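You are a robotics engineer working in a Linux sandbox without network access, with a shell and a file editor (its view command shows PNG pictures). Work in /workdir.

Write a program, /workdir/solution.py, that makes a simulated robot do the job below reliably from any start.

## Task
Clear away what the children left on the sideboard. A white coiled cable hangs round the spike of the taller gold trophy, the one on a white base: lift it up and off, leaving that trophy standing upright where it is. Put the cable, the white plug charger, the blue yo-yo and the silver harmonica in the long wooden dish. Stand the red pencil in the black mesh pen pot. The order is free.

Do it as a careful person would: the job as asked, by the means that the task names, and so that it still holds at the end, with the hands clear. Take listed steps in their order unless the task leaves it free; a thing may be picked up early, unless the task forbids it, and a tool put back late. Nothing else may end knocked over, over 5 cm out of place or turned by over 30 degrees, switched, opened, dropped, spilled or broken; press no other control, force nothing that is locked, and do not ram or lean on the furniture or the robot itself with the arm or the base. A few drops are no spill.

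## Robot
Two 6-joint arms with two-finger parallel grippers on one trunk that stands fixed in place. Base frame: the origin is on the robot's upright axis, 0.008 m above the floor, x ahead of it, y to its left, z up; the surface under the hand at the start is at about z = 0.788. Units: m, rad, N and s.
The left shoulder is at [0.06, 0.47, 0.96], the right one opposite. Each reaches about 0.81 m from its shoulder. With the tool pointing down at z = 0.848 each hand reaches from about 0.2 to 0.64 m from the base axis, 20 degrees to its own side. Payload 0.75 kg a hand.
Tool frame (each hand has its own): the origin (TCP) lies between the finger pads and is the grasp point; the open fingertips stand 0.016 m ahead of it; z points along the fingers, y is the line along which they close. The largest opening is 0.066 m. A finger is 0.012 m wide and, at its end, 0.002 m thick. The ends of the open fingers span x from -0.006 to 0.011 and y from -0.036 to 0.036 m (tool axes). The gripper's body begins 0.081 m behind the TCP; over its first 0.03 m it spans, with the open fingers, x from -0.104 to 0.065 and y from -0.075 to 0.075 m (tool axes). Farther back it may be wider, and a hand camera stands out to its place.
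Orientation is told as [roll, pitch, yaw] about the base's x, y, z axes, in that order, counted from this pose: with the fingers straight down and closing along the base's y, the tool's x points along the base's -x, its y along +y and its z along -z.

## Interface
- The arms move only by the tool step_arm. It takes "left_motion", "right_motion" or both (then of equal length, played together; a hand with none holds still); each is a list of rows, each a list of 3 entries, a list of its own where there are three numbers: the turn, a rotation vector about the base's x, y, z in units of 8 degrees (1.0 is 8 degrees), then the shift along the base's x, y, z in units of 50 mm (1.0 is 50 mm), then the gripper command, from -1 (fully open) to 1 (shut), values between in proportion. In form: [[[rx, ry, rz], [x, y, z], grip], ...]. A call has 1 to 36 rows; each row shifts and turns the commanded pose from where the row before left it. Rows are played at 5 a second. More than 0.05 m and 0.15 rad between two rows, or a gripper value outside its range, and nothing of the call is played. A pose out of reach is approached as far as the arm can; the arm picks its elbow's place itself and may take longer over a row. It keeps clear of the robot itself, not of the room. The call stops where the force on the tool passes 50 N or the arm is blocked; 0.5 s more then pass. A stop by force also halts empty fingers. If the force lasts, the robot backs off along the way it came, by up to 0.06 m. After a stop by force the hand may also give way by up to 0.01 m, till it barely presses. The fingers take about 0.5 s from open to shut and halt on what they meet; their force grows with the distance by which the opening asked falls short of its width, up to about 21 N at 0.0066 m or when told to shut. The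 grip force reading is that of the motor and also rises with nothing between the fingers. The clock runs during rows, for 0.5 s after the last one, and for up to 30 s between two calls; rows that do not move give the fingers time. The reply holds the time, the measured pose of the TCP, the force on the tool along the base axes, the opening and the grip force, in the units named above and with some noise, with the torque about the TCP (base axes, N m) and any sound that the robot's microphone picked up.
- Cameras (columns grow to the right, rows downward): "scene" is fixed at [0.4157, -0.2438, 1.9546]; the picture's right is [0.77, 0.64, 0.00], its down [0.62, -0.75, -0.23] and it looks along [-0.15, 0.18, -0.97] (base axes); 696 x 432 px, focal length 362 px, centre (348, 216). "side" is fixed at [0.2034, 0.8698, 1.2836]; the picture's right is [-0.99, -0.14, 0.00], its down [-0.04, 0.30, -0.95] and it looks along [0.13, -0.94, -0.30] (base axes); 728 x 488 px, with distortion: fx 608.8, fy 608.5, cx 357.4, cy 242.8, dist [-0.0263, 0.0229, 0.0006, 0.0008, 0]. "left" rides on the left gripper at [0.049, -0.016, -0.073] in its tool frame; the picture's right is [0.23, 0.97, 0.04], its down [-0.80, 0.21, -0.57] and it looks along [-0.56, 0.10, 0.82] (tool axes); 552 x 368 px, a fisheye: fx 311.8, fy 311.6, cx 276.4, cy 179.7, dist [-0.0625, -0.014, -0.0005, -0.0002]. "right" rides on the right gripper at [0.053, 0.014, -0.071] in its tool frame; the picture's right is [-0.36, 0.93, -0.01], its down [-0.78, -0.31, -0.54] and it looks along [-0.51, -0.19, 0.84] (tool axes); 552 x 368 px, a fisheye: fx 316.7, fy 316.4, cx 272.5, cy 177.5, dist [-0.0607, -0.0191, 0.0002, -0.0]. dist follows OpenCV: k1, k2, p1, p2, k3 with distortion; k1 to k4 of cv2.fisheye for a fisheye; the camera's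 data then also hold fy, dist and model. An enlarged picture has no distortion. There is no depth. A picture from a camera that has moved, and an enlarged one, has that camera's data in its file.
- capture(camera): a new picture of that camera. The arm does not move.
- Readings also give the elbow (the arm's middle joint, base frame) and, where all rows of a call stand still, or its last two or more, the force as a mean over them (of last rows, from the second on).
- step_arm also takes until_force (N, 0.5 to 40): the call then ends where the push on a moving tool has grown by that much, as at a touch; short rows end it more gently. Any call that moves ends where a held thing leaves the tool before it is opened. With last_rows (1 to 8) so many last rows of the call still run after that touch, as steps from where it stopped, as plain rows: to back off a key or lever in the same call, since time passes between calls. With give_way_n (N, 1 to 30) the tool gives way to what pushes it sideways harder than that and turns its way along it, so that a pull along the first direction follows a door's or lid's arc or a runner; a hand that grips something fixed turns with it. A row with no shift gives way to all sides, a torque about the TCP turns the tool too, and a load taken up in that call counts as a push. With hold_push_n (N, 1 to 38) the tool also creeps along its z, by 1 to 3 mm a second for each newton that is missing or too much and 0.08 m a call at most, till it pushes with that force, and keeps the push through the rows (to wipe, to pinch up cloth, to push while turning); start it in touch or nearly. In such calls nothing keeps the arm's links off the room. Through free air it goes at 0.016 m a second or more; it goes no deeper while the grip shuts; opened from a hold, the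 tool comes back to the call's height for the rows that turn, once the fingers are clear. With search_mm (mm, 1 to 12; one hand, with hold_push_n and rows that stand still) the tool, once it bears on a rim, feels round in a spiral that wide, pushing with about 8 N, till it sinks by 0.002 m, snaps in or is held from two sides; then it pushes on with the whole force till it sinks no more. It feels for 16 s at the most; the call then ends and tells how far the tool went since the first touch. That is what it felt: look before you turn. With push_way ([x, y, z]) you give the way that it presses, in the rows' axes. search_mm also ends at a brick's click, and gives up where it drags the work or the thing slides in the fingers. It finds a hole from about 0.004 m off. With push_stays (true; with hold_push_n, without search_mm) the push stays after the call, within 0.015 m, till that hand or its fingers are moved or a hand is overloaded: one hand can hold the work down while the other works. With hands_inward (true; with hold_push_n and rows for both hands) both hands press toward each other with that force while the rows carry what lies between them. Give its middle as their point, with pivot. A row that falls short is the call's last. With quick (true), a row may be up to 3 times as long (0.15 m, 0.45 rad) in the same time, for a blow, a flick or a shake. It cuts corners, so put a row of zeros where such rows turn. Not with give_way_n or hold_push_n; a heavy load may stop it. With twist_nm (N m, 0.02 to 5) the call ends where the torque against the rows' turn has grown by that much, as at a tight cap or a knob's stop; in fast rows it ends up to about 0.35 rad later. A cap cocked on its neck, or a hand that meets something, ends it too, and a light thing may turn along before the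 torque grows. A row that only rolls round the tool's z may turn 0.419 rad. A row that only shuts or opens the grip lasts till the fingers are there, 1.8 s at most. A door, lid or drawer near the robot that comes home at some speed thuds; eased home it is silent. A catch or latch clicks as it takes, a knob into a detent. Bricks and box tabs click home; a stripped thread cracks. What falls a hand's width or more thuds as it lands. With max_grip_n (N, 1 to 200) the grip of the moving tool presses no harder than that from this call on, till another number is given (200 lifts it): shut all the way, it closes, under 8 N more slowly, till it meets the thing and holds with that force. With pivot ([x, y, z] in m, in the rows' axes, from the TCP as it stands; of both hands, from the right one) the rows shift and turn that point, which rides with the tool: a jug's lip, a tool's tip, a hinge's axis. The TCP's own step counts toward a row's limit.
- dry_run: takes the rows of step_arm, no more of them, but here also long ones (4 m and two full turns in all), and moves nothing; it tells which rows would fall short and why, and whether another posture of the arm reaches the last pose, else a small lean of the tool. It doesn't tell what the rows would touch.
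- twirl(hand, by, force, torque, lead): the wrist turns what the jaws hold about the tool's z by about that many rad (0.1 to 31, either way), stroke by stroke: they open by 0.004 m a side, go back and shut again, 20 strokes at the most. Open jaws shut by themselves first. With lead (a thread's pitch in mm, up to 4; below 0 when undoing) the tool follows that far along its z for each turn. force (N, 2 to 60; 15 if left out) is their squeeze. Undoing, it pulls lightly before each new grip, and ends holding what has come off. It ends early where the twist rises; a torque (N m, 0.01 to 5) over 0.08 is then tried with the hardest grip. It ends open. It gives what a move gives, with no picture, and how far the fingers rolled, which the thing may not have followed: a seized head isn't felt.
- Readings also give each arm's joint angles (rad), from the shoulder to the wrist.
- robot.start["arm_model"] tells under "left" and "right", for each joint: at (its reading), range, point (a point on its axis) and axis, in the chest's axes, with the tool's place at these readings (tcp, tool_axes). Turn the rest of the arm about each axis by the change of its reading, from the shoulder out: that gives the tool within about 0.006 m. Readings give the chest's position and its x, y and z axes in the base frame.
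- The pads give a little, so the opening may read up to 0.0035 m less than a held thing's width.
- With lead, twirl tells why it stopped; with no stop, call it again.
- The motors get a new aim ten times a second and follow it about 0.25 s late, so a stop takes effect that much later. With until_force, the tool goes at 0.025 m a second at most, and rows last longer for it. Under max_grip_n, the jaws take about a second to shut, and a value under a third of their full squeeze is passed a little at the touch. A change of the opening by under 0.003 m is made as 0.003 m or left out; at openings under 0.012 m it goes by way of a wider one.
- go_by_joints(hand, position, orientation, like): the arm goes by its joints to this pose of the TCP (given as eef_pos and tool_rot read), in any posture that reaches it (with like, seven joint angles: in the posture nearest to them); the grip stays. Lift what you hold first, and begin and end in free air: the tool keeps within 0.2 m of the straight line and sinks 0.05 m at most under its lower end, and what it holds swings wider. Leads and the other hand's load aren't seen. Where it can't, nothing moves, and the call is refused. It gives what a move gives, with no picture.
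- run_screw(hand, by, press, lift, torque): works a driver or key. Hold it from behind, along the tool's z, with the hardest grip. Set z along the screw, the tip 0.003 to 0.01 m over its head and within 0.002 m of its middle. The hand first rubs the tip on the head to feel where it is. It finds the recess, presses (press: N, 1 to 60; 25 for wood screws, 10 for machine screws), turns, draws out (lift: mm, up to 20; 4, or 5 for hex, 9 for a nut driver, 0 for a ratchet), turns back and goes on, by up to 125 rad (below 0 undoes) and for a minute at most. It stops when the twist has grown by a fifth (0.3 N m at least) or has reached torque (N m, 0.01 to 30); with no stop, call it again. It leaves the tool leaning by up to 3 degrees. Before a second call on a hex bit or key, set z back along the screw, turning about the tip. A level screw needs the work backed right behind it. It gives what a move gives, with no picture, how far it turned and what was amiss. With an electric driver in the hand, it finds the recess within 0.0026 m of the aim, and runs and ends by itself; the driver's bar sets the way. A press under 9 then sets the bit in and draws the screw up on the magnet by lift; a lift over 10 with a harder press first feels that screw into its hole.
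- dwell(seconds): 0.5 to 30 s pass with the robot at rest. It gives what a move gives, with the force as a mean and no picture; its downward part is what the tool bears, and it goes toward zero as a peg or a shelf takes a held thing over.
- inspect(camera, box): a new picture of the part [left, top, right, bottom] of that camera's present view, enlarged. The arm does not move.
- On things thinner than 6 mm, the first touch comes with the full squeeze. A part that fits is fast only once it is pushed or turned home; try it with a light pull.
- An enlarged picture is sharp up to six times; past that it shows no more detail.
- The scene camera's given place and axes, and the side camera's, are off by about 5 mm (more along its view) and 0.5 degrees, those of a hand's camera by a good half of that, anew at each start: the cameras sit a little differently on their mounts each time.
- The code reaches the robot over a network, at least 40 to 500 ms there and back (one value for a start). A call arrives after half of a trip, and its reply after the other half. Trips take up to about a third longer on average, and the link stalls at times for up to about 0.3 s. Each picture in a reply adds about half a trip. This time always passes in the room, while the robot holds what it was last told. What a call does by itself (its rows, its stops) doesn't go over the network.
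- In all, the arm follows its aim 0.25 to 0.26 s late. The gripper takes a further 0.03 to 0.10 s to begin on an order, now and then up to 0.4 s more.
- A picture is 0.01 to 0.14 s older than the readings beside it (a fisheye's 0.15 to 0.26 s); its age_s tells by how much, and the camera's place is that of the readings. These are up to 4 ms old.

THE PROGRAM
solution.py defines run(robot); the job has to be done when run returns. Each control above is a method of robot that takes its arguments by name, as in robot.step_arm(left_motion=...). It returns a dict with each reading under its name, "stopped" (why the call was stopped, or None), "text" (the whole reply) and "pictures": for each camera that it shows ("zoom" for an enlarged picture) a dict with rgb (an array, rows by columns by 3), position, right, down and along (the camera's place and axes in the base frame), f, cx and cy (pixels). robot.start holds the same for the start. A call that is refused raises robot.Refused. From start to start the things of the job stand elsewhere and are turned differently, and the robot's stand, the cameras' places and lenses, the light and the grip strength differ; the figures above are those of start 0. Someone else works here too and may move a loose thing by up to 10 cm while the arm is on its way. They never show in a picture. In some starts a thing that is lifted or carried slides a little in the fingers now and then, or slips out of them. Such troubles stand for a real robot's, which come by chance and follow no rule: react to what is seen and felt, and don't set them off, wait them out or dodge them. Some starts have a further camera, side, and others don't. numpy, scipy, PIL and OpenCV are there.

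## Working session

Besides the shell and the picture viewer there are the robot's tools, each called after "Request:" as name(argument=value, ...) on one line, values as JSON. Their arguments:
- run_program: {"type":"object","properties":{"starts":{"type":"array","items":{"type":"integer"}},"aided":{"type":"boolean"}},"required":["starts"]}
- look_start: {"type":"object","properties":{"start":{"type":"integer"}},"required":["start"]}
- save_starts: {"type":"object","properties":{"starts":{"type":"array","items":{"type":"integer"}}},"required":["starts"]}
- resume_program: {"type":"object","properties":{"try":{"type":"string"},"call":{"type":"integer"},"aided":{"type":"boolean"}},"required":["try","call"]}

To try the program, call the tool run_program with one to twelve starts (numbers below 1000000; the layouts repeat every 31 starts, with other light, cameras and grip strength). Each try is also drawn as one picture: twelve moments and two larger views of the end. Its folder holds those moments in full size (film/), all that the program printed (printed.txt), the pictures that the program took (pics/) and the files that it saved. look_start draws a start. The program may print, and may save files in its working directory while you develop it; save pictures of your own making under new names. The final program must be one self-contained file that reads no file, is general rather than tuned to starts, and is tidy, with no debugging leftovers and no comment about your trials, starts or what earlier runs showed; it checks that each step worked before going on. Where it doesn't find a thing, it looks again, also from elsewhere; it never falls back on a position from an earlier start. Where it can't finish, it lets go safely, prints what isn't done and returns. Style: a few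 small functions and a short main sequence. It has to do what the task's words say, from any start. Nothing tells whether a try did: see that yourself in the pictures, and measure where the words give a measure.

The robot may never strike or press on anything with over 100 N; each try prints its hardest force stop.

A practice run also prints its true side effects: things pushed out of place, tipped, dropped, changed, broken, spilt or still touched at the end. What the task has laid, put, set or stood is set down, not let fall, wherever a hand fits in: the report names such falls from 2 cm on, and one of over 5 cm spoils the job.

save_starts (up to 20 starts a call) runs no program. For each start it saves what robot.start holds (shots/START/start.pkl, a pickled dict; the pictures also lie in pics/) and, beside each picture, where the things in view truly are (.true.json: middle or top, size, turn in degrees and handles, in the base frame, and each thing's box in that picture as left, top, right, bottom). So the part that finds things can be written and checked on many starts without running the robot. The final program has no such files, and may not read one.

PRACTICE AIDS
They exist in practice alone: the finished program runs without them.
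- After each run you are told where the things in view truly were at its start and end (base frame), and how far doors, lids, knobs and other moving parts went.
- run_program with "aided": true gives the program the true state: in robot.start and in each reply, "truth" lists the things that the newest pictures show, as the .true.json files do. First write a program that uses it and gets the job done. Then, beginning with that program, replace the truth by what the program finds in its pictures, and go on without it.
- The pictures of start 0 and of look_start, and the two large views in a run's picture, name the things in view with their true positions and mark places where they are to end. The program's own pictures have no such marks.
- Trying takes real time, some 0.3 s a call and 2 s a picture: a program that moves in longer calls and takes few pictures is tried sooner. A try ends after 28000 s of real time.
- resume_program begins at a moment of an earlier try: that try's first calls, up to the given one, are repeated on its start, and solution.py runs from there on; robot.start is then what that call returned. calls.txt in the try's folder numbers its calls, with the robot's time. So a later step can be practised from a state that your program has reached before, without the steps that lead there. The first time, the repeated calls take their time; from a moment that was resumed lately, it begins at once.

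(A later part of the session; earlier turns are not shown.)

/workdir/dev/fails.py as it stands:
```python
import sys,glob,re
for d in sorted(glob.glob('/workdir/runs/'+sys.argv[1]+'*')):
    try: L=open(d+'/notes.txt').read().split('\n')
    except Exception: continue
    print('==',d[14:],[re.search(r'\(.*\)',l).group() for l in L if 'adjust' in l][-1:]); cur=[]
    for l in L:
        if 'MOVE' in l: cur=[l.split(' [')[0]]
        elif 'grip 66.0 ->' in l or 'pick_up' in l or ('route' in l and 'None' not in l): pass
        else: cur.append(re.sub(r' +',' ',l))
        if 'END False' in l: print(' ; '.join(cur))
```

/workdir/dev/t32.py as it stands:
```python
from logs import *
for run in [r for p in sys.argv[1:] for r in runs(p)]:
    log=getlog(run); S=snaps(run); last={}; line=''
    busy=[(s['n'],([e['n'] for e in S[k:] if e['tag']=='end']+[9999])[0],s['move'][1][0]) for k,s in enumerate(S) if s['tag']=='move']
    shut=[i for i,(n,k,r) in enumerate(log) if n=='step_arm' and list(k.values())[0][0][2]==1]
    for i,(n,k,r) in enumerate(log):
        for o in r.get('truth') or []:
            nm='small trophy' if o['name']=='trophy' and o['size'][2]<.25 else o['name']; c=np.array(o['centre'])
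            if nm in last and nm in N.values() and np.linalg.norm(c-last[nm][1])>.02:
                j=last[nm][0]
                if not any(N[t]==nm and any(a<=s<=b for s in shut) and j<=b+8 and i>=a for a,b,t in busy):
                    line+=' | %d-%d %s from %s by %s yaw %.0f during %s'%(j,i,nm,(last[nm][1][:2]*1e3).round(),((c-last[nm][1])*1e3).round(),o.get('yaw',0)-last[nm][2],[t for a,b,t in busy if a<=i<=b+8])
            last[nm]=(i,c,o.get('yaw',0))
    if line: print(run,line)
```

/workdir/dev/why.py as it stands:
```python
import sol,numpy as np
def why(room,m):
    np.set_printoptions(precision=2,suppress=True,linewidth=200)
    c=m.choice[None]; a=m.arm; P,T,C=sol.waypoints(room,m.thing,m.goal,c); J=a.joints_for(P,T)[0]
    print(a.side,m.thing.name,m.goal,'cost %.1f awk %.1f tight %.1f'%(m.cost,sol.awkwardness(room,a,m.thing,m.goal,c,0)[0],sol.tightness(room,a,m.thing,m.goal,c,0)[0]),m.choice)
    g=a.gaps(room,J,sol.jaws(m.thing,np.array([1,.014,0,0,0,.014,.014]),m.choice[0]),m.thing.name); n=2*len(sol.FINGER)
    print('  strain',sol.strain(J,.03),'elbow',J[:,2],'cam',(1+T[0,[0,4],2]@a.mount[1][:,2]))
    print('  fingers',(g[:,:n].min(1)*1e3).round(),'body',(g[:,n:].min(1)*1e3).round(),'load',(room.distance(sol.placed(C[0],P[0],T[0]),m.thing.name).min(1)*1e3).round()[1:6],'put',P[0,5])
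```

Request:
run_program(starts=[136,137,146,147,149,153,154,50001,271828,314159,777777,999001], aided=true)

```text
start 136: the program ran to its end; ended at 483 s after 246 calls; force stops 0; side effects: none; picture: runs/015_start136/film.png
truly, at the start (base frame, m): coiled cable middle [0.434, 0.189, 1.015]; carved wooden dish middle [0.497, -0.168, 0.82], turned -107.0 degrees; plug charger middle [0.36, -0.004, 0.809], turned 159.0 degrees; yo-yo middle [0.262, 0.182, 0.815], turned -1.0 degrees; harmonica middle [0.306, -0.153, 0.806], turned 57.0 degrees; coloured pencil middle [0.404, -0.056, 0.8], turned -90.0 degrees; pen pot middle [0.283, -0.356, 0.845], turned -160.0 degrees; trophy middle [0.444, 0.186, 0.96], turned 157.0 degrees; disc player eject button middle [0.354, 0.624, 0.826], slid to -0.0 (shut 0.0, open 0.003); disc player play button middle [0.354, 0.537, 0.826], slid to -0.0 (shut 0.0, open 0.003); disc player power button middle [0.353, 0.502, 0.826], slid to -0.0 (shut 0.0, open 0.003); disc tray middle [0.429, 0.722, 0.821], slid to 0.0 (shut 0.0, open 0.148); disc player middle [0.466, 0.652, 0.824], turned -90.0 degrees
truly, at the end (base frame, m): coiled cable middle [0.492, -0.179, 0.811]; carved wooden dish middle [0.497, -0.167, 0.82], turned -107.0 degrees; plug charger middle [0.469, -0.246, 0.818], turned 168.0 degrees; yo-yo middle [0.525, -0.095, 0.824], turned -37.0 degrees; harmonica middle [0.492, -0.192, 0.829], turned -60.0 degrees; coloured pencil middle [0.284, -0.368, 0.864], turned 177.0 degrees; pen pot middle [0.283, -0.356, 0.845], turned -160.0 degrees; trophy middle [0.447, 0.185, 0.961], turned 157.0 degrees; disc player power button middle [0.353, 0.502, 0.826], slid to -0.0 (shut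 0.0, open 0.003)
truly, parts that move: disc player eject button slides from 0 (shut) to 3 (open) mm: -0 at the start, -0 to -0 on the way, -0 at the end; disc player play button slides from 0 (shut) to 3 (open) mm: -0 at the start, -0 to -0 on the way, -0 at the end; disc player power button slides from 0 (shut) to 3 (open) mm: -0 at the start, -0 to -0 on the way, -0 at the end; disc tray slides from 0 (shut) to 148 (open) mm: 0 at the start, 0 to 0 on the way, 0 at the end
l:cab>tab r:cab>dis r:yo->dis r:cha>dis r:har>dis r:pen>pen

start 137: the program ran to its end; ended at 535 s after 277 calls; force stops 0; side effects: none; picture: runs/015_start137/film.png
truly, at the start (base frame, m): coiled cable middle [0.429, 0.181, 1.014]; carved wooden dish middle [0.607, -0.288, 0.821], turned -112.0 degrees; plug charger middle [0.578, -0.009, 0.81], turned -168.0 degrees; yo-yo middle [0.334, 0.187, 0.815], turned -16.0 degrees; harmonica middle [0.348, -0.123, 0.807], turned 30.0 degrees; coloured pencil middle [0.452, -0.064, 0.8], turned -94.0 degrees; pen pot middle [0.337, -0.374, 0.846], turned 114.0 degrees; trophy middle [0.425, 0.189, 0.96], turned -78.0 degrees; framed certificate middle [0.69, 0.08, 0.927], turned -94.0 degrees
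truly, at the end (base frame, m): coiled cable middle [0.615, -0.292, 0.812]; carved wooden dish middle [0.611, -0.29, 0.821], turned -113.0 degrees; plug charger middle [0.574, -0.365, 0.819], turned 150.0 degrees; yo-yo middle [0.641, -0.213, 0.824], turned -81.0 degrees; harmonica middle [0.624, -0.277, 0.83], turned -146.0 degrees; coloured pencil middle [0.314, -0.383, 0.873], turned -11.0 degrees; pen pot middle [0.337, -0.374, 0.846], turned 114.0 degrees; trophy middle [0.425, 0.191, 0.96], turned -78.0 degrees
truly, parts that move: disc player power button slides from 0 (shut) to 3 (open) mm: -0 at the start, -0 to -0 on the way, -0 at the end; disc player play button slides from 0 (shut) to 3 (open) mm: -0 at the start, -0 to -0 on the way, -0 at the end; disc player eject button slides from 0 (shut) to 3 (open) mm: -0 at the start, -0 to -0 on the way, -0 at the end; sideboard second sliding door slides from 0 (shut) to 580 (open) mm: 0 at the start, 0 to 0 on the way, 0 at the end
l:cab>tab FAIL l:cab>tab r:cab>dis r:yo->dis r:cha>dis r:har>dis r:pen>pen

start 146: the program ran to its end; ended at 624 s after 257 calls; force stops 0; side effects: none; picture: runs/015_start146/film.png
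truly, at the start (base frame, m): coiled cable middle [0.496, 0.17, 1.017]; carved wooden dish middle [0.569, -0.095, 0.822], turned -79.0 degrees; plug charger middle [0.399, 0.243, 0.81], turned -175.0 degrees; yo-yo middle [0.369, 0.076, 0.815], turned -18.0 degrees; harmonica middle [0.357, -0.119, 0.809], turned 136.0 degrees; coloured pencil middle [0.433, -0.004, 0.802], turned -88.0 degrees; pen pot middle [0.362, -0.256, 0.847], turned 132.0 degrees; trophy middle [0.505, 0.163, 0.962], turned 140.0 degrees; disc player eject button middle [0.36, 0.674, 0.828], slid to -0.0 (shut 0.0, open 0.003); disc player play button middle [0.362, 0.588, 0.828], slid to -0.0 (shut 0.0, open 0.003); disc player power button middle [0.364, 0.553, 0.828], slid to -0.0 (shut 0.0, open 0.003); disc tray middle [0.431, 0.775, 0.823], slid to 0.0 (shut 0.0, open 0.148); disc player middle [0.471, 0.706, 0.826], turned -88.0 degrees; framed certificate middle [0.622, 0.14, 0.931], turned -65.0 degrees
truly, at the end (base frame, m): coiled cable middle [0.577, -0.12, 0.813]; carved wooden dish middle [0.569, -0.098, 0.822], turned -79.0 degrees; plug charger middle [0.584, -0.178, 0.831], turned 150.0 degrees; yo-yo middle [0.565, -0.019, 0.825], turned -33.0 degrees; harmonica middle [0.58, -0.129, 0.838], turned -123.0 degrees; coloured pencil middle [0.368, -0.263, 0.877], turned -166.0 degrees; pen pot middle [0.362, -0.256, 0.847], turned 132.0 degrees; trophy middle [0.506, 0.162, 0.963], turned 140.0 degrees
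truly, parts that move: disc player eject button slides from 0 (shut) to 3 (open) mm: -0 at the start, -0 to -0 on the way, -0 at the end; disc player play button slides from 0 (shut) to 3 (open) mm: -0 at the start, -0 to -0 on the way, -0 at the end; disc player power button slides from 0 (shut) to 3 (open) mm: -0 at the start, -0 to -0 on the way, -0 at the end; disc tray slides from 0 (shut) to 148 (open) mm: 0 at the start, 0 to 0 on the way, 0 at the end; sliding window catch slides from 0 (shut) to 20 (open) mm: 20 at the start, 20 to 20 on the way, 20 at the end; sideboard second sliding door slides from 0 (shut) to 580 (open) mm: 0 at the start, 0 to 0 on the way, 0 at the end
l:cab>tab r:cab>dis r:yo->dis l:cha>tab FAIL r:cha>dis r:har>dis r:pen>pen

start 147: the program ran to its end; ended at 653 s after 275 calls; force stops 0; side effects: none; picture: runs/015_start147/film.png
truly, at the start (base frame, m): coiled cable middle [0.534, 0.233, 1.022]; carved wooden dish middle [0.514, -0.093, 0.816], turned -106.0 degrees; plug charger middle [0.425, 0.255, 0.804], turned 96.0 degrees; yo-yo middle [0.275, 0.139, 0.808], turned 56.0 degrees; harmonica middle [0.372, -0.062, 0.802], turned 62.0 degrees; coloured pencil middle [0.412, 0.015, 0.795], turned -93.0 degrees; pen pot middle [0.269, -0.091, 0.841], turned 134.0 degrees; trophy middle [0.53, 0.223, 0.964], turned 61.0 degrees; disc player eject button middle [0.397, 0.696, 0.822], slid to -0.0 (shut 0.0, open 0.003); disc player play button middle [0.392, 0.61, 0.822], slid to -0.0 (shut 0.0, open 0.003); disc player power button middle [0.39, 0.575, 0.822], slid to -0.0 (shut 0.0, open 0.003); disc tray middle [0.476, 0.79, 0.816], slid to 0.0 (shut 0.0, open 0.148); disc player middle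 [0.51, 0.718, 0.82], turned -93.0 degrees
truly, at the end (base frame, m): coiled cable middle [0.509, -0.103, 0.807]; carved wooden dish middle [0.515, -0.091, 0.816], turned -107.0 degrees; plug charger middle [0.497, -0.166, 0.816], turned 76.0 degrees; yo-yo middle [0.546, -0.016, 0.818], turned 6.0 degrees; harmonica middle [0.51, -0.112, 0.826], turned -166.0 degrees; coloured pencil middle [0.266, -0.081, 0.859], turned -147.0 degrees; pen pot middle [0.269, -0.09, 0.841], turned 134.0 degrees; trophy middle [0.527, 0.22, 0.965], turned 61.0 degrees
truly, parts that move: disc player eject button slides from 0 (shut) to 3 (open) mm: -0 at the start, -0 to -0 on the way, -0 at the end; disc player play button slides from 0 (shut) to 3 (open) mm: -0 at the start, -0 to -0 on the way, -0 at the end; disc player power button slides from 0 (shut) to 3 (open) mm: -0 at the start, -0 to -0 on the way, -0 at the end; disc tray slides from 0 (shut) to 148 (open) mm: 0 at the start, 0 to 0 on the way, 0 at the end; sliding window catch slides from 0 (shut) to 20 (open) mm: 20 at the start, 20 to 20 on the way, 20 at the end; sideboard second sliding door slides from 0 (shut) to 580 (open) mm: 0 at the start, 0 to 0 on the way, 0 at the end
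l:cab>tab r:cab>dis r:yo->dis l:cha>tab r:cha>dis r:har>dis r:pen>pen

start 149: the program ran to its end; ended at 545 s after 262 calls; force stops 0; side effects: none; picture: runs/015_start149/film.png
truly, at the start (base frame, m): coiled cable middle [0.523, 0.37, 1.017]; carved wooden dish middle [0.526, -0.211, 0.814], turned 152.0 degrees; plug charger middle [0.443, 0.203, 0.801], turned 58.0 degrees; yo-yo middle [0.296, 0.103, 0.806], turned 127.0 degrees; harmonica middle [0.274, -0.149, 0.799], turned 78.0 degrees; coloured pencil middle [0.438, -0.034, 0.792], turned -95.0 degrees; pen pot middle [0.361, -0.398, 0.838], turned -123.0 degrees; trophy middle [0.517, 0.362, 0.96], turned 49.0 degrees; disc player eject button middle [0.442, 0.648, 0.819], slid to -0.0 (shut 0.0, open 0.003); disc player play button middle [0.434, 0.561, 0.819], slid to -0.0 (shut 0.0, open 0.003); disc tray middle [0.524, 0.739, 0.813], slid to 0.0 (shut 0.0, open 0.148); disc player middle [0.555, 0.666, 0.817], turned -95.0 degrees
truly, at the end (base frame, m): coiled cable middle [0.547, -0.217, 0.804]; carved wooden dish middle [0.525, -0.211, 0.814], turned 152.0 degrees; plug charger middle [0.613, -0.259, 0.819], turned -32.0 degrees; yo-yo middle [0.454, -0.174, 0.815], turned -30.0 degrees; harmonica middle [0.56, -0.222, 0.823], turned -168.0 degrees; coloured pencil middle [0.356, -0.408, 0.856], turned 20.0 degrees; pen pot middle [0.361, -0.398, 0.838], turned -123.0 degrees; trophy middle [0.517, 0.362, 0.96], turned 49.0 degrees
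truly, parts that move: disc player eject button slides from 0 (shut) to 3 (open) mm: -0 at the start, -0 to -0 on the way, -0 at the end; disc player play button slides from 0 (shut) to 3 (open) mm: -0 at the start, -0 to -0 on the way, -0 at the end; disc tray slides from 0 (shut) to 148 (open) mm: 0 at the start, 0 to 0 on the way, 0 at the end; disc player power button slides from 0 (shut) to 3 (open) mm: -0 at the start, -0 to -0 on the way, -0 at the end; sliding window catch slides from 0 (shut) to 20 (open) mm: 20 at the start, 20 to 20 on the way, 20 at the end; sideboard second sliding door slides from 0 (shut) to 580 (open) mm: 0 at the start, 0 to 0 on the way, 0 at the end
l:cab>tab r:cab>dis r:yo->dis l:cha>tab r:cha>dis r:har>dis r:pen>pen

start 153: the program ran to its end; ended at 496 s after 260 calls; force stops 0; side effects: none; picture: runs/015_start153/film.png
truly, at the start (base frame, m): coiled cable middle [0.388, 0.211, 1.006], turned -168.0 degrees; carved wooden dish middle [0.652, -0.126, 0.815], turned 90.0 degrees; plug charger middle [0.476, 0.048, 0.8], turned -58.0 degrees; yo-yo middle [0.375, 0.031, 0.808], turned 1.0 degrees; harmonica middle [0.316, -0.009, 0.8], turned -64.0 degrees; coloured pencil middle [0.455, -0.033, 0.793], turned -84.0 degrees; pen pot middle [0.349, -0.224, 0.838], turned 136.0 degrees; trophy middle [0.413, 0.215, 0.95], turned -169.0 degrees; disc player power button middle [0.345, 0.517, 0.819], slid to -0.0 (shut 0.0, open 0.003); disc player play button middle [0.341, 0.552, 0.819], slid to -0.0 (shut 0.0, open 0.003); disc player eject button middle [0.332, 0.638, 0.819], slid to -0.0 (shut 0.0, open 0.003); disc player middle [0.441, 0.678, 0.817], turned -84.0 degrees
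truly, at the end (base frame, m): coiled cable middle [0.651, -0.127, 0.806], turned -78.0 degrees; carved wooden dish middle [0.651, -0.126, 0.815], turned 90.0 degrees; plug charger middle [0.648, -0.215, 0.81], turned -149.0 degrees; yo-yo middle [0.648, -0.041, 0.817], turned -55.0 degrees; harmonica middle [0.644, -0.107, 0.825], turned -133.0 degrees; coloured pencil middle [0.342, -0.225, 0.868], turned 167.0 degrees; pen pot middle [0.349, -0.224, 0.838], turned 136.0 degrees; trophy middle [0.413, 0.215, 0.95], turned -169.0 degrees; disc player power button middle [0.345, 0.517, 0.819], slid to -0.0 (shut 0.0, open 0.003)
truly, parts that move: disc player power button slides from 0 (shut) to 3 (open) mm: -0 at the start, -0 to -0 on the way, -0 at the end; disc player play button slides from 0 (shut) to 3 (open) mm: -0 at the start, -0 to -0 on the way, -0 at the end; disc player eject button slides from 0 (shut) to 3 (open) mm: -0 at the start, -0 to -0 on the way, -0 at the end; disc tray slides from 0 (shut) to 148 (open) mm: 0 at the start, 0 to 0 on the way, 0 at the end; sliding window catch slides from 0 (shut) to 20 (open) mm: 20 at the start, 20 to 20 on the way, 20 at the end; sideboard second sliding door slides from 0 (shut) to 580 (open) mm: 0 at the start, 0 to 0 on the way, 0 at the end
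l:cab>tab r:cab>dis r:yo->dis r:cha>dis r:har>dis r:pen>pen

start 154: the program ran to its end; ended at 634 s after 267 calls; force stops 0; side effects: none; picture: runs/015_start154/film.png
truly, at the start (base frame, m): coiled cable middle [0.528, 0.249, 1.003], turned 54.0 degrees; carved wooden dish middle [0.581, -0.121, 0.823], turned 80.0 degrees; plug charger middle [0.418, 0.159, 0.813], turned 120.0 degrees; yo-yo middle [0.277, 0.071, 0.817], turned -105.0 degrees; harmonica middle [0.292, -0.081, 0.811], turned -112.0 degrees; coloured pencil middle [0.424, 0.043, 0.803], turned -88.0 degrees; pen pot middle [0.31, -0.245, 0.849], turned -122.0 degrees; trophy middle [0.505, 0.218, 0.957], turned 56.0 degrees; disc player power button middle [0.354, 0.599, 0.83], slid to -0.0 (shut 0.0, open 0.003); disc player play button middle [0.352, 0.634, 0.83], slid to -0.0 (shut 0.0, open 0.003); television middle [0.437, -0.809, 1.052], turned -88.0 degrees; disc player eject button middle [0.35, 0.721, 0.83], slid to -0.0 (shut 0.0, open 0.003); trophy middle [0.637, 0.348, 0.894], turned -88.0 degrees
truly, at the end (base frame, m): coiled cable middle [0.585, -0.125, 0.815], turned 96.0 degrees; carved wooden dish middle [0.58, -0.116, 0.823], turned 80.0 degrees; plug charger middle [0.567, -0.192, 0.824], turned 156.0 degrees; yo-yo middle [0.595, -0.041, 0.826], turned 171.0 degrees; harmonica middle [0.592, -0.129, 0.837], turned 55.0 degrees; coloured pencil middle [0.31, -0.235, 0.867], turned -166.0 degrees; pen pot middle [0.31, -0.245, 0.849], turned -122.0 degrees; trophy middle [0.514, 0.212, 0.957], turned 62.0 degrees
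truly, parts that move: disc player power button slides from 0 (shut) to 3 (open) mm: -0 at the start, -0 to -0 on the way, -0 at the end; disc player play button slides from 0 (shut) to 3 (open) mm: -0 at the start, -0 to -0 on the way, -0 at the end; disc player eject button slides from 0 (shut) to 3 (open) mm: -0 at the start, -0 to -0 on the way, -0 at the end; sliding window catch slides from 0 (shut) to 20 (open) mm: 20 at the start, 20 to 20 on the way, 20 at the end
l:cab>tab r:cab>dis r:yo->dis r:cha>dis r:har>dis r:pen>pen

start 50001: the program ran to its end; ended at 502 s after 264 calls; force stops 0; side effects: none; picture: runs/015_start50001/film.png
truly, at the start (base frame, m): coiled cable middle [0.388, 0.211, 1.006], turned -168.0 degrees; carved wooden dish middle [0.652, -0.126, 0.815], turned 90.0 degrees; plug charger middle [0.476, 0.048, 0.8], turned -58.0 degrees; yo-yo middle [0.375, 0.031, 0.808], turned 1.0 degrees; harmonica middle [0.316, -0.009, 0.8], turned -64.0 degrees; coloured pencil middle [0.455, -0.033, 0.793], turned -84.0 degrees; pen pot middle [0.349, -0.224, 0.838], turned 136.0 degrees; trophy middle [0.413, 0.215, 0.95], turned -169.0 degrees; disc player power button middle [0.345, 0.517, 0.819], slid to -0.0 (shut 0.0, open 0.003); disc player play button middle [0.341, 0.552, 0.819], slid to -0.0 (shut 0.0, open 0.003); disc player eject button middle [0.332, 0.638, 0.819], slid to -0.0 (shut 0.0, open 0.003); disc player middle [0.441, 0.678, 0.817], turned -84.0 degrees
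truly, at the end (base frame, m): coiled cable middle [0.65, -0.132, 0.806], turned -83.0 degrees; carved wooden dish middle [0.648, -0.123, 0.815], turned 90.0 degrees; plug charger middle [0.636, -0.212, 0.814], turned 164.0 degrees; yo-yo middle [0.644, -0.035, 0.817], turned -34.0 degrees; harmonica middle [0.647, -0.11, 0.825], turned -135.0 degrees; coloured pencil middle [0.343, -0.223, 0.868], turned 155.0 degrees; pen pot middle [0.349, -0.224, 0.838], turned 136.0 degrees; trophy middle [0.414, 0.215, 0.95], turned -169.0 degrees
truly, parts that move: disc player power button slides from 0 (shut) to 3 (open) mm: -0 at the start, -0 to -0 on the way, -0 at the end; disc player play button slides from 0 (shut) to 3 (open) mm: -0 at the start, -0 to -0 on the way, -0 at the end; disc player eject button slides from 0 (shut) to 3 (open) mm: -0 at the start, -0 to -0 on the way, -0 at the end; disc tray slides from 0 (shut) to 148 (open) mm: 0 at the start, 0 to 0 on the way, 0 at the end; sliding window catch slides from 0 (shut) to 20 (open) mm: 20 at the start, 20 to 20 on the way, 20 at the end; sideboard second sliding door slides from 0 (shut) to 580 (open) mm: 0 at the start, 0 to 0 on the way, 0 at the end
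l:cab>tab r:cab>dis r:yo->dis r:cha>dis r:har>dis r:pen>pen

start 271828: the program ran to its end; ended at 649 s after 271 calls; force stops 0; side effects: none; picture: runs/015_start271828/film.png
truly, at the start (base frame, m): coiled cable middle [0.493, 0.376, 1.01], turned 81.0 degrees; carved wooden dish middle [0.7, -0.181, 0.814], turned -71.0 degrees; plug charger middle [0.549, 0.139, 0.804], turned -147.0 degrees; yo-yo middle [0.429, 0.09, 0.811], turned 26.0 degrees; harmonica middle [0.516, -0.151, 0.803], turned 138.0 degrees; coloured pencil middle [0.544, 0.03, 0.795], turned -92.0 degrees; pen pot middle [0.488, -0.339, 0.841], turned -68.0 degrees; trophy middle [0.488, 0.356, 0.955], turned 81.0 degrees; disc player power button middle [0.511, 0.59, 0.822], slid to -0.0 (shut 0.0, open 0.003); disc player play button middle [0.512, 0.625, 0.822], slid to -0.0 (shut 0.0, open 0.003); television middle [0.499, -0.821, 1.044], turned -92.0 degrees
truly, at the end (base frame, m): coiled cable middle [0.702, -0.197, 0.807], turned 123.0 degrees; carved wooden dish middle [0.697, -0.18, 0.814], turned -73.0 degrees; plug charger middle [0.726, -0.258, 0.819], turned 19.0 degrees; yo-yo middle [0.68, -0.111, 0.819], turned 20.0 degrees; harmonica middle [0.708, -0.213, 0.824], turned -133.0 degrees; coloured pencil middle [0.507, -0.355, 0.868], turned 58.0 degrees; pen pot middle [0.488, -0.339, 0.841], turned -68.0 degrees; trophy middle [0.488, 0.356, 0.955], turned 81.0 degrees
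truly, parts that move: disc player power button slides from 0 (shut) to 3 (open) mm: -0 at the start, -0 to -0 on the way, -0 at the end; disc player play button slides from 0 (shut) to 3 (open) mm: -0 at the start, -0 to -0 on the way, -0 at the end; sliding window catch slides from 0 (shut) to 20 (open) mm: 20 at the start, 20 to 20 on the way, 20 at the end; sideboard second sliding door slides from 0 (shut) to 580 (open) mm: 0 at the start, 0 to 0 on the way, 0 at the end
l:cab>tab r:cab>dis r:yo->dis l:cha>tab r:cha>dis r:har>dis r:pen>pen

start 314159: the program ran to its end; ended at 528 s after 238 calls; force stops 0; side effects: none; picture: runs/015_start314159/film.png
truly, at the start (base frame, m): coiled cable middle [0.455, 0.389, 1.01], turned -2.0 degrees; carved wooden dish middle [0.64, -0.181, 0.815], turned -104.0 degrees; plug charger middle [0.378, 0.136, 0.803], turned 20.0 degrees; yo-yo middle [0.359, 0.065, 0.81], turned -95.0 degrees; harmonica middle [0.41, -0.04, 0.802], turned 51.0 degrees; coloured pencil middle [0.496, 0.079, 0.794], turned -91.0 degrees; pen pot middle [0.418, -0.183, 0.84], turned -8.0 degrees; trophy middle [0.438, 0.39, 0.954], turned -3.0 degrees; television middle [0.471, -0.773, 1.043], turned -91.0 degrees; disc player power button middle [0.45, 0.637, 0.821], slid to -0.0 (shut 0.0, open 0.003)
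truly, at the end (base frame, m): coiled cable middle [0.636, -0.187, 0.807], turned -100.0 degrees; carved wooden dish middle [0.64, -0.181, 0.815], turned -104.0 degrees; plug charger middle [0.625, -0.267, 0.815], turned -11.0 degrees; yo-yo middle [0.658, -0.105, 0.819], turned -161.0 degrees; harmonica middle [0.641, -0.166, 0.825], turned 137.0 degrees; coloured pencil middle [0.44, -0.197, 0.868], turned 5.0 degrees; pen pot middle [0.418, -0.183, 0.84], turned -8.0 degrees; trophy middle [0.439, 0.39, 0.954], turned -3.0 degrees
truly, parts that move: disc player power button slides from 0 (shut) to 3 (open) mm: -0 at the start, -0 to -0 on the way, -0 at the end; disc player play button slides from 0 (shut) to 3 (open) mm: -0 at the start, -0 to -0 on the way, -0 at the end; sliding window catch slides from 0 (shut) to 20 (open) mm: 20 at the start, 20 to 20 on the way, 20 at the end; sideboard second sliding door slides from 0 (shut) to 580 (open) mm: 0 at the start, 0 to 0 on the way, 0 at the end
l:cab>tab r:cab>dis r:yo->dis r:cha>dis r:har>dis l:pen>pen

start 777777: the program ran to its end; ended at 504 s after 254 calls; force stops 0; side effects: none; picture: runs/015_start777777/film.png
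truly, at the start (base frame, m): coiled cable middle [0.471, 0.107, 1.013]; carved wooden dish middle [0.602, -0.243, 0.812], turned 92.0 degrees; plug charger middle [0.39, 0.094, 0.801], turned 149.0 degrees; yo-yo middle [0.343, 0.179, 0.806], turned -69.0 degrees; harmonica middle [0.405, -0.204, 0.799], turned -44.0 degrees; coloured pencil middle [0.449, -0.06, 0.793], turned -91.0 degrees; pen pot middle [0.38, -0.317, 0.838], turned 135.0 degrees; trophy middle [0.482, 0.111, 0.957], turned -168.0 degrees; disc player eject button middle [0.403, 0.62, 0.819], slid to -0.0 (shut 0.0, open 0.003); disc player play button middle [0.402, 0.533, 0.819], slid to -0.0 (shut 0.0, open 0.003); disc player power button middle [0.402, 0.498, 0.819], slid to -0.0 (shut 0.0, open 0.003); disc tray middle [0.478, 0.718, 0.814], slid to 0.0 (shut 0.0, open 0.148); disc player middle [0.515, 0.647, 0.817], turned -91.0 degrees
truly, at the end (base frame, m): coiled cable middle [0.602, -0.247, 0.803]; carved wooden dish middle [0.602, -0.247, 0.812], turned 93.0 degrees; plug charger middle [0.601, -0.312, 0.809], turned 160.0 degrees; yo-yo middle [0.593, -0.174, 0.815], turned -76.0 degrees; harmonica middle [0.601, -0.238, 0.821], turned 55.0 degrees; coloured pencil middle [0.395, -0.297, 0.866], turned 179.0 degrees; pen pot middle [0.38, -0.317, 0.838], turned 135.0 degrees; trophy middle [0.486, 0.112, 0.958], turned -169.0 degrees
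truly, parts that move: disc player eject button slides from 0 (shut) to 3 (open) mm: -0 at the start, -0 to -0 on the way, -0 at the end; disc player play button slides from 0 (shut) to 3 (open) mm: -0 at the start, -0 to -0 on the way, -0 at the end; disc player power button slides from 0 (shut) to 3 (open) mm: -0 at the start, -0 to -0 on the way, -0 at the end; disc tray slides from 0 (shut) to 148 (open) mm: 0 at the start, 0 to 0 on the way, 0 at the end; sideboard second sliding door slides from 0 (shut) to 580 (open) mm: 0 at the start, 0 to 0 on the way, 0 at the end
l:cab>tab r:cab>dis r:yo->dis r:cha>dis r:har>dis r:pen>pen

start 999001: the program ran to its end; ended at 587 s after 264 calls; force stops 0; side effects: none; picture: runs/015_start999001/film.png
truly, at the start (base frame, m): coiled cable middle [0.445, 0.265, 1.013]; carved wooden dish middle [0.493, -0.161, 0.821], turned -103.0 degrees; plug charger middle [0.332, 0.117, 0.807], turned 157.0 degrees; yo-yo middle [0.249, 0.088, 0.815], turned 72.0 degrees; harmonica middle [0.288, -0.077, 0.805], turned -5.0 degrees; coloured pencil middle [0.398, 0.035, 0.799], turned -89.0 degrees; pen pot middle [0.322, -0.249, 0.844], turned -17.0 degrees; trophy middle [0.44, 0.271, 0.959], turned -66.0 degrees; framed certificate middle [0.577, 0.2, 0.925], turned -120.0 degrees
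truly, at the end (base frame, m): coiled cable middle [0.506, -0.136, 0.813]; carved wooden dish middle [0.493, -0.161, 0.821], turned -103.0 degrees; plug charger middle [0.477, -0.253, 0.817], turned -15.0 degrees; yo-yo middle [0.514, -0.071, 0.833], turned 6.0 degrees; harmonica middle [0.288, -0.077, 0.805], turned -5.0 degrees; coloured pencil middle [0.331, -0.242, 0.863], turned 120.0 degrees; pen pot middle [0.322, -0.248, 0.844], turned -17.0 degrees; trophy middle [0.44, 0.269, 0.959], turned -64.0 degrees
truly, parts that move: disc player power button slides from 0 (shut) to 3 (open) mm: -0 at the start, -0 to -0 on the way, -0 at the end; disc player play button slides from 0 (shut) to 3 (open) mm: -0 at the start, -0 to -0 on the way, -0 at the end; disc player eject button slides from 0 (shut) to 3 (open) mm: -0 at the start, -0 to -0 on the way, -0 at the end
Not done: the harmonica is not in the dish.
l:cab>tab l:cab>dis r:yo->dis r:cha>dis NOPLAN:har NOPLAN:har NOPLAN:har r:pen>pen NOPLAN:har NOPLAN:har NOPLAN:har NOPLAN:har NOPLAN:har
```

```bash
cd /workdir/dev; python3 fails.py 015 | cut -c1-900; python3 t32.py 015; grep -n "harmonica\|SURVEY" ../runs/015_start999001/notes.txt | cut -c1-220 | head -40; cat t33.py; cat logs.py
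```

```text
== 015_start136 ['(72, np.float64(0.68))']
== 015_start137 ['(57, np.float64(0.89))']
[64 166.9] MOVE left cable table 8.9 ; [76 190.4] still_there trophy False ; [76 190.4] END False hover fix [0. 0. 0.] 0.84
== 015_start146 ['(64, np.float64(0.65))']
[156 379.6] MOVE left charger table 3.0 ; [160 405.4] MISSED charger ; [160 405.4] END False hover fix [0. 0. 0.] 0.91
== 015_start147 ['(66, np.float64(0.56))']
== 015_start149 ['(61, np.float64(0.55))']
== 015_start153 ['(75, np.float64(0.69))']
== 015_start154 ['(70, np.float64(0.6))']
== 015_start271828 ['(70, np.float64(0.61))']
== 015_start314159 ['(72, np.float64(0.54))']
== 015_start50001 ['(76, np.float64(0.54))']
== 015_start777777 ['(65, np.float64(0.68))']
== 015_start999001 ['(51, np.float64(0.54))']
015_start146  | 157-158 plug charger from [399. 243.] by [ 10. -98.   0.] yaw 3 during ['yo-yo', 'charger']
015_start314159  | 90-91 harmonica from [410. -40.] by [-46. -49.   0.] yaw 0 during ['cable']
1:[9 13.9] SURVEY  |dish 0.83 -1 4 |pen  0.68 -3 3 |cabl 0.90 -9 26 |trop 0.38 -3 8 |yo-y 0.86 -4 6 |penc 0.90 -2 6 |harm 0.77 342 395 |char 0.92 -2 6
19:[54 123.0] SURVEY  |dish 0.84 3 -1 |pen  0.63 1 -1 |cabl 0.86 -3 19 |trop 0.29 1 2 |yo-y 0.85 1 1 |penc 0.90 3 1 |harm 0.74 346 389 |char 0.92 3 1
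45:[98 239.0] SURVEY  |dish 0.84 3 -1 |pen  0.62 1 -1 |cabl 0.86 -1 20 |trop 0.48 1 3 |yo-y 0.85 1 1 |penc 0.90 3 1 |harm 0.73 342 383 |char 0.93 3 1
65:[132 321.4] SURVEY  |dish 0.84 3 -1 |pen  0.63 1 -1 |cabl* 0.93 -1 13 |trop 0.48 1 3 |yo-y 0.85 1 1 |penc 0.91 3 1 |harm 0.76 345 386 |char 0.92 2 1
85:[162 377.7] SURVEY  |dish 0.84 3 -1 |pen  0.63 1 -1 |cabl* 0.63 -2 9 |trop 0.48 1 3 |yo-y* 0.85 4 0 |penc 0.90 3 1 |harm 0.71 348 391 |char 0.92 3 1
105:[193 442.3] SURVEY  |dish 0.84 3 -1 |pen  0.63 1 -1 |cabl* 0.61 -2 9 |trop 0.48 1 3 |yo-y* 0.85 4 0 |penc 0.90 3 1 |harm 0.74 347 390 |char* 0.99 1 -1
106:[193 442.3] plan left harmonica dish 214.3 cpu 2.7
107:[193 442.3] plan right harmonica dish 5955.5 cpu 0.6
108:[193 442.3] plan left harmonica table 211.3 cpu 2.2
109:[193 442.3] plan right harmonica table 5793.5 cpu 0.5
110:[198 442.3] SURVEY  |dish 0.84 3 -1 |pen  0.64 1 -1 |cabl* 0.62 -3 9 |trop 0.48 1 3 |yo-y* 0.85 4 0 |penc 0.90 3 1 |harm 0.71 345 387 |char* 0.99 1 -1
111:[198 442.3] plan left harmonica dish 215.6 cpu 2.7
112:[198 442.3] plan right harmonica dish 5776.2 cpu 0.6
113:[198 442.3] plan left harmonica table 208.9 cpu 2.3
114:[198 442.3] plan right harmonica table 5830.8 cpu 0.5
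115:[203 442.3] SURVEY  |dish 0.84 3 -1 |pen  0.64 1 -1 |cabl* 0.70 -1 13 |trop 0.48 1 3 |yo-y* 0.85 4 0 |penc 0.90 3 1 |harm 0.73 345 387 |char* 0.99 1 -1
116:[203 442.3] plan left harmonica dish 215.9 cpu 2.8
117:[203 442.3] plan right harmonica dish 5651.9 cpu 0.6
118:[203 442.3] plan left harmonica table 210.3 cpu 2.4
119:[203 442.3] plan right harmonica table 5615.0 cpu 0.5
120:[208 442.3] SURVEY  |dish 0.84 3 -1 |pen  0.63 1 -1 |cabl* 0.63 -2 9 |trop 0.48 1 3 |yo-y* 0.85 4 0 |penc 0.90 3 1 |harm 0.72 345 387 |char* 0.99 1 -1
141:[239 531.6] SURVEY  |dish 0.84 3 -1 |pen  0.65 2 -2 |cabl* 0.61 -2 9 |trop 0.48 1 3 |yo-y* 0.85 4 0 |penc* 0.00 1 -8 |harm 0.71 345 387 |char* 0.99 1 -1
142:[239 531.6] plan left harmonica dish 214.6 cpu 2.8
143:[239 531.6] plan right harmonica dish 5881.9 cpu 0.6
144:[239 531.6] plan left harmonica table 211.0 cpu 2.1
145:[239 531.6] plan right harmonica table 5989.3 cpu 0.5
146:[244 531.6] SURVEY  |dish 0.84 3 -1 |pen  0.64 2 -2 |cabl* 0.72 -1 13 |trop 0.48 1 3 |yo-y* 0.85 4 0 |penc* 0.00 1 -8 |harm 0.73 345 387 |char* 0.99 1 -1
147:[244 531.6] plan left harmonica dish 214.2 cpu 2.8
148:[244 531.6] plan right harmonica dish 6081.1 cpu 0.6
149:[244 531.6] plan left harmonica table 210.2 cpu 2.3
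150:[244 531.6] plan right harmonica table 5529.2 cpu 0.5
151:[249 531.6] SURVEY  |dish 0.84 3 -1 |pen  0.65 1 -2 |cabl* 0.63 -2 9 |trop 0.48 1 3 |yo-y* 0.85 4 0 |penc* 0.00 0 -8 |harm 0.70 348 391 |char* 0.99 1 -1
152:[249 531.6] plan left harmonica dish 220.5 cpu 2.9
153:[249 531.6] plan right harmonica dish 5832.3 cpu 0.7
154:[249 531.6] plan left harmonica table 202.7 cpu 2.3
155:[249 531.6] plan right harmonica table 6056.3 cpu 0.6
156:[254 531.6] SURVEY  |dish 0.84 3 -1 |pen  0.64 1 -2 |cabl* 0.61 -2 9 |trop 0.48 1 3 |yo-y* 0.85 4 0 |penc* 0.00 0 -8 |harm 0.75 346 388 |char* 0.99 1 -1
157:[254 531.6] plan left harmonica dish 211.7 cpu 2.8
158:[254 531.6] plan right harmonica dish 6075.5 cpu 0.6
159:[254 531.6] plan left harmonica table 211.9 cpu 2.3
from logs import *
from why import why
name=sys.argv[1]; goal=sys.argv[2]
for run in sys.argv[3:]:
    log=getlog(run); SN=snaps(run); print(run)
    sn=[s for s in SN if s['tag']=='noplan' and s['name']==name] or [s for s in SN if s['tag']=='move' and s['move'][1][0]==name]
    room,arms=restore(log,sn[0],False)
    for k in range(2):
        m=min((sol.plan(room,a,room.things[name],goal) for a in arms),key=lambda m:m.cost); why(room,m)
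        c=m.choice[None]; a=m.arm; P,T,C=sol.waypoints(room,m.thing,m.goal,c); J=a.joints_for(P,T)[0]
        pts,rad=a.balls(J[:4],np.full(4,.02)); g=a.gaps(room,J[:4],np.full(4,.02),name)[:,28:]; i,j=np.unravel_index(g.argmin(),g.shape); p=pts[i,j+28]
        print('  worst ball',i,j,p,{n:round(float(t.distance(p)-rad[j+28])*1e3) for n,t in room.things.items() if t.distance(p)-rad[j+28]<.03},'at',m.thing.origin)
import pickle,glob,sys,time,cv2,numpy as np
import sol
from draw import *
from mont import montage
np.set_printoptions(precision=1,suppress=True,linewidth=200)
N={'dish':'carved wooden dish','pen pot':'pen pot','cable':'coiled cable','trophy':'trophy','yo-yo':'yo-yo','pencil':'coloured pencil','harmonica':'harmonica','charger':'plug charger'}
def unpack(r):
    if r.get('pictures'): r=dict(r,pictures={k:dict(p,rgb=cv2.imdecode(p['rgb'],1)) for k,p in r['pictures'].items()})
    return r
def getlog(run): return pickle.load(open(glob.glob(f'/workdir/runs/{run}/**/log.pkl',recursive=True)[0],'rb'))
def truth_at(log,i):
    T={}
    for _,_,r in log[:i+1]:
        for o in r.get('truth') or []: T['small trophy' if o['name']=='trophy' and o['size'][2]<.25 else o['name']]=o
    return T
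class End(Exception): pass
class Replay:
    """strict: plays the log in order"""
    class Refused(Exception): pass
    def __init__(s,log,i=0): s.log=log; s.start=unpack(log[0][2]); s.i=i
    def __getattr__(s,name):
        def call(**kw):
            if name=='inspect' and s.log[s.i+1][0]!='inspect': return unpack(s.log[s.i][2])
            s.i+=1
            if s.i>=len(s.log) or s.log[s.i][0]!=name: raise End(s.i,name)
            return unpack(s.log[s.i][2])
        return call
def surveys(log): return [i for i,(n,k,r) in enumerate(log) if n=='capture' and k['camera']=='scene' and i+1<len(log) and log[i+1][0]=='inspect']
def handshots(log,side=None): return [i for i,(n,k,r) in enumerate(log) if n=='capture' and k['camera'] in ((side,) if side else ('left','right'))]
def survey(room,i):
    log=room.robot.log; j=i+1
    while j<len(log) and log[j][0]=='inspect': j+=1
    parts=[unpack(log[k][2])['pictures']['zoom'] for k in range(i+1,j)]
    op=sol.overhead_picture; sol.overhead_picture=lambda w,p,t:op(w,parts,t)
    room.robot.i=i-1; room.survey(); sol.overhead_picture=op
def handview(room,arm,i):
    room.robot.i=i-2; return arm.look(room)
def setup(run):
    log=getlog(run); rb=Replay(log); room=sol.Room(rb); arms=[sol.Arm(rb,'left'),sol.Arm(rb,'right')]
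    survey(room,surveys(log)[0]); return log,room,arms
def roompic(room):
    v=room.view; im=overlay(v,room.things.values(),mask=False)
    for k,col in((2,(255,255,0)),(20,(255,0,255))):
        for p in v.pixels(sol.SPACE[:,:,0][room.clutter[:,:,k]<0]+sol.UP*room.table): cv2.circle(im,(int(p[0])+k//8,int(p[1])),1,col,-1)
    y=np.array([-.7,.7]); e=v.pixels(sol.vectors(room.edge[0]+room.edge[1]*y,y,room.table)).astype(int); cv2.line(im,tuple(e[0]),tuple(e[1]),(0,0,255),1)
    return im[150:790,100:1350]
from scipy import ndimage
def snaps(run): return pickle.load(open(f'/workdir/runs/{run}/snap.pkl','rb'))
def thing(t): return sol.Thing(t[0],sol.STANDING_PENCIL if t[1]<0 else sol.SHAPES[t[0]][t[1]],t[2].copy(),t[3])
def sceneview(room,i,arm=None):
    log=room.robot.log; j=i+1
    while j<len(log) and log[j][0]=='inspect': j+=1
    parts=[unpack(log[k][2])['pictures']['zoom'] for k in range(i+1,j)]
    op=sol.overhead_picture; sol.overhead_picture=lambda w,p,t:op(w,parts,t)
    room.robot.i=i-1; v=room.scene_view(False,arm); sol.overhead_picture=op; return v
def restore(log,sn,view=True):
    rb=Replay(log); room=sol.Room(rb); arms=[sol.Arm(rb,'left'),sol.Arm(rb,'right')]
    room.errors=sn['errors']; room.edge=sn['edge']; room.things={t[0]:thing(t) for t in sn['things']}; room.may_hang,_=sn['flags']
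    for a,e in zip(arms,sn['arms']): a.errors=e
    c=np.unpackbits(sn['clutter'])[:sol.SPACE[...,0].size].reshape(sol.SPACE.shape[:3]); room.clutter=sol.VOXEL*(ndimage.distance_transform_edt(c==0)-.5)
    if view: room.view=sceneview(room,[i for i in surveys(log) if i<=sn['n']][-1])
    return room,arms
def crop(view,things,X,half,size=360,mask=True):
    c=view.pixels(np.array(X)); d=np.linalg.norm(view.locate()[0]-X); h=half*view.picture['f']/d; k=size/2/h
    im=overlay(view,things,k,mask); return cv2.getRectSubPix(im,(size,size),tuple(map(float,c*k)))
def runs(pre): return sorted((p.split('/')[-2] for p in glob.glob(f'/workdir/runs/{pre}*/snap.pkl')),key=lambda r:(r[:3],int(r.split('start')[1])))
def choice(ch): return np.delete(ch,4) if len(ch)==17 else ch.copy()
```

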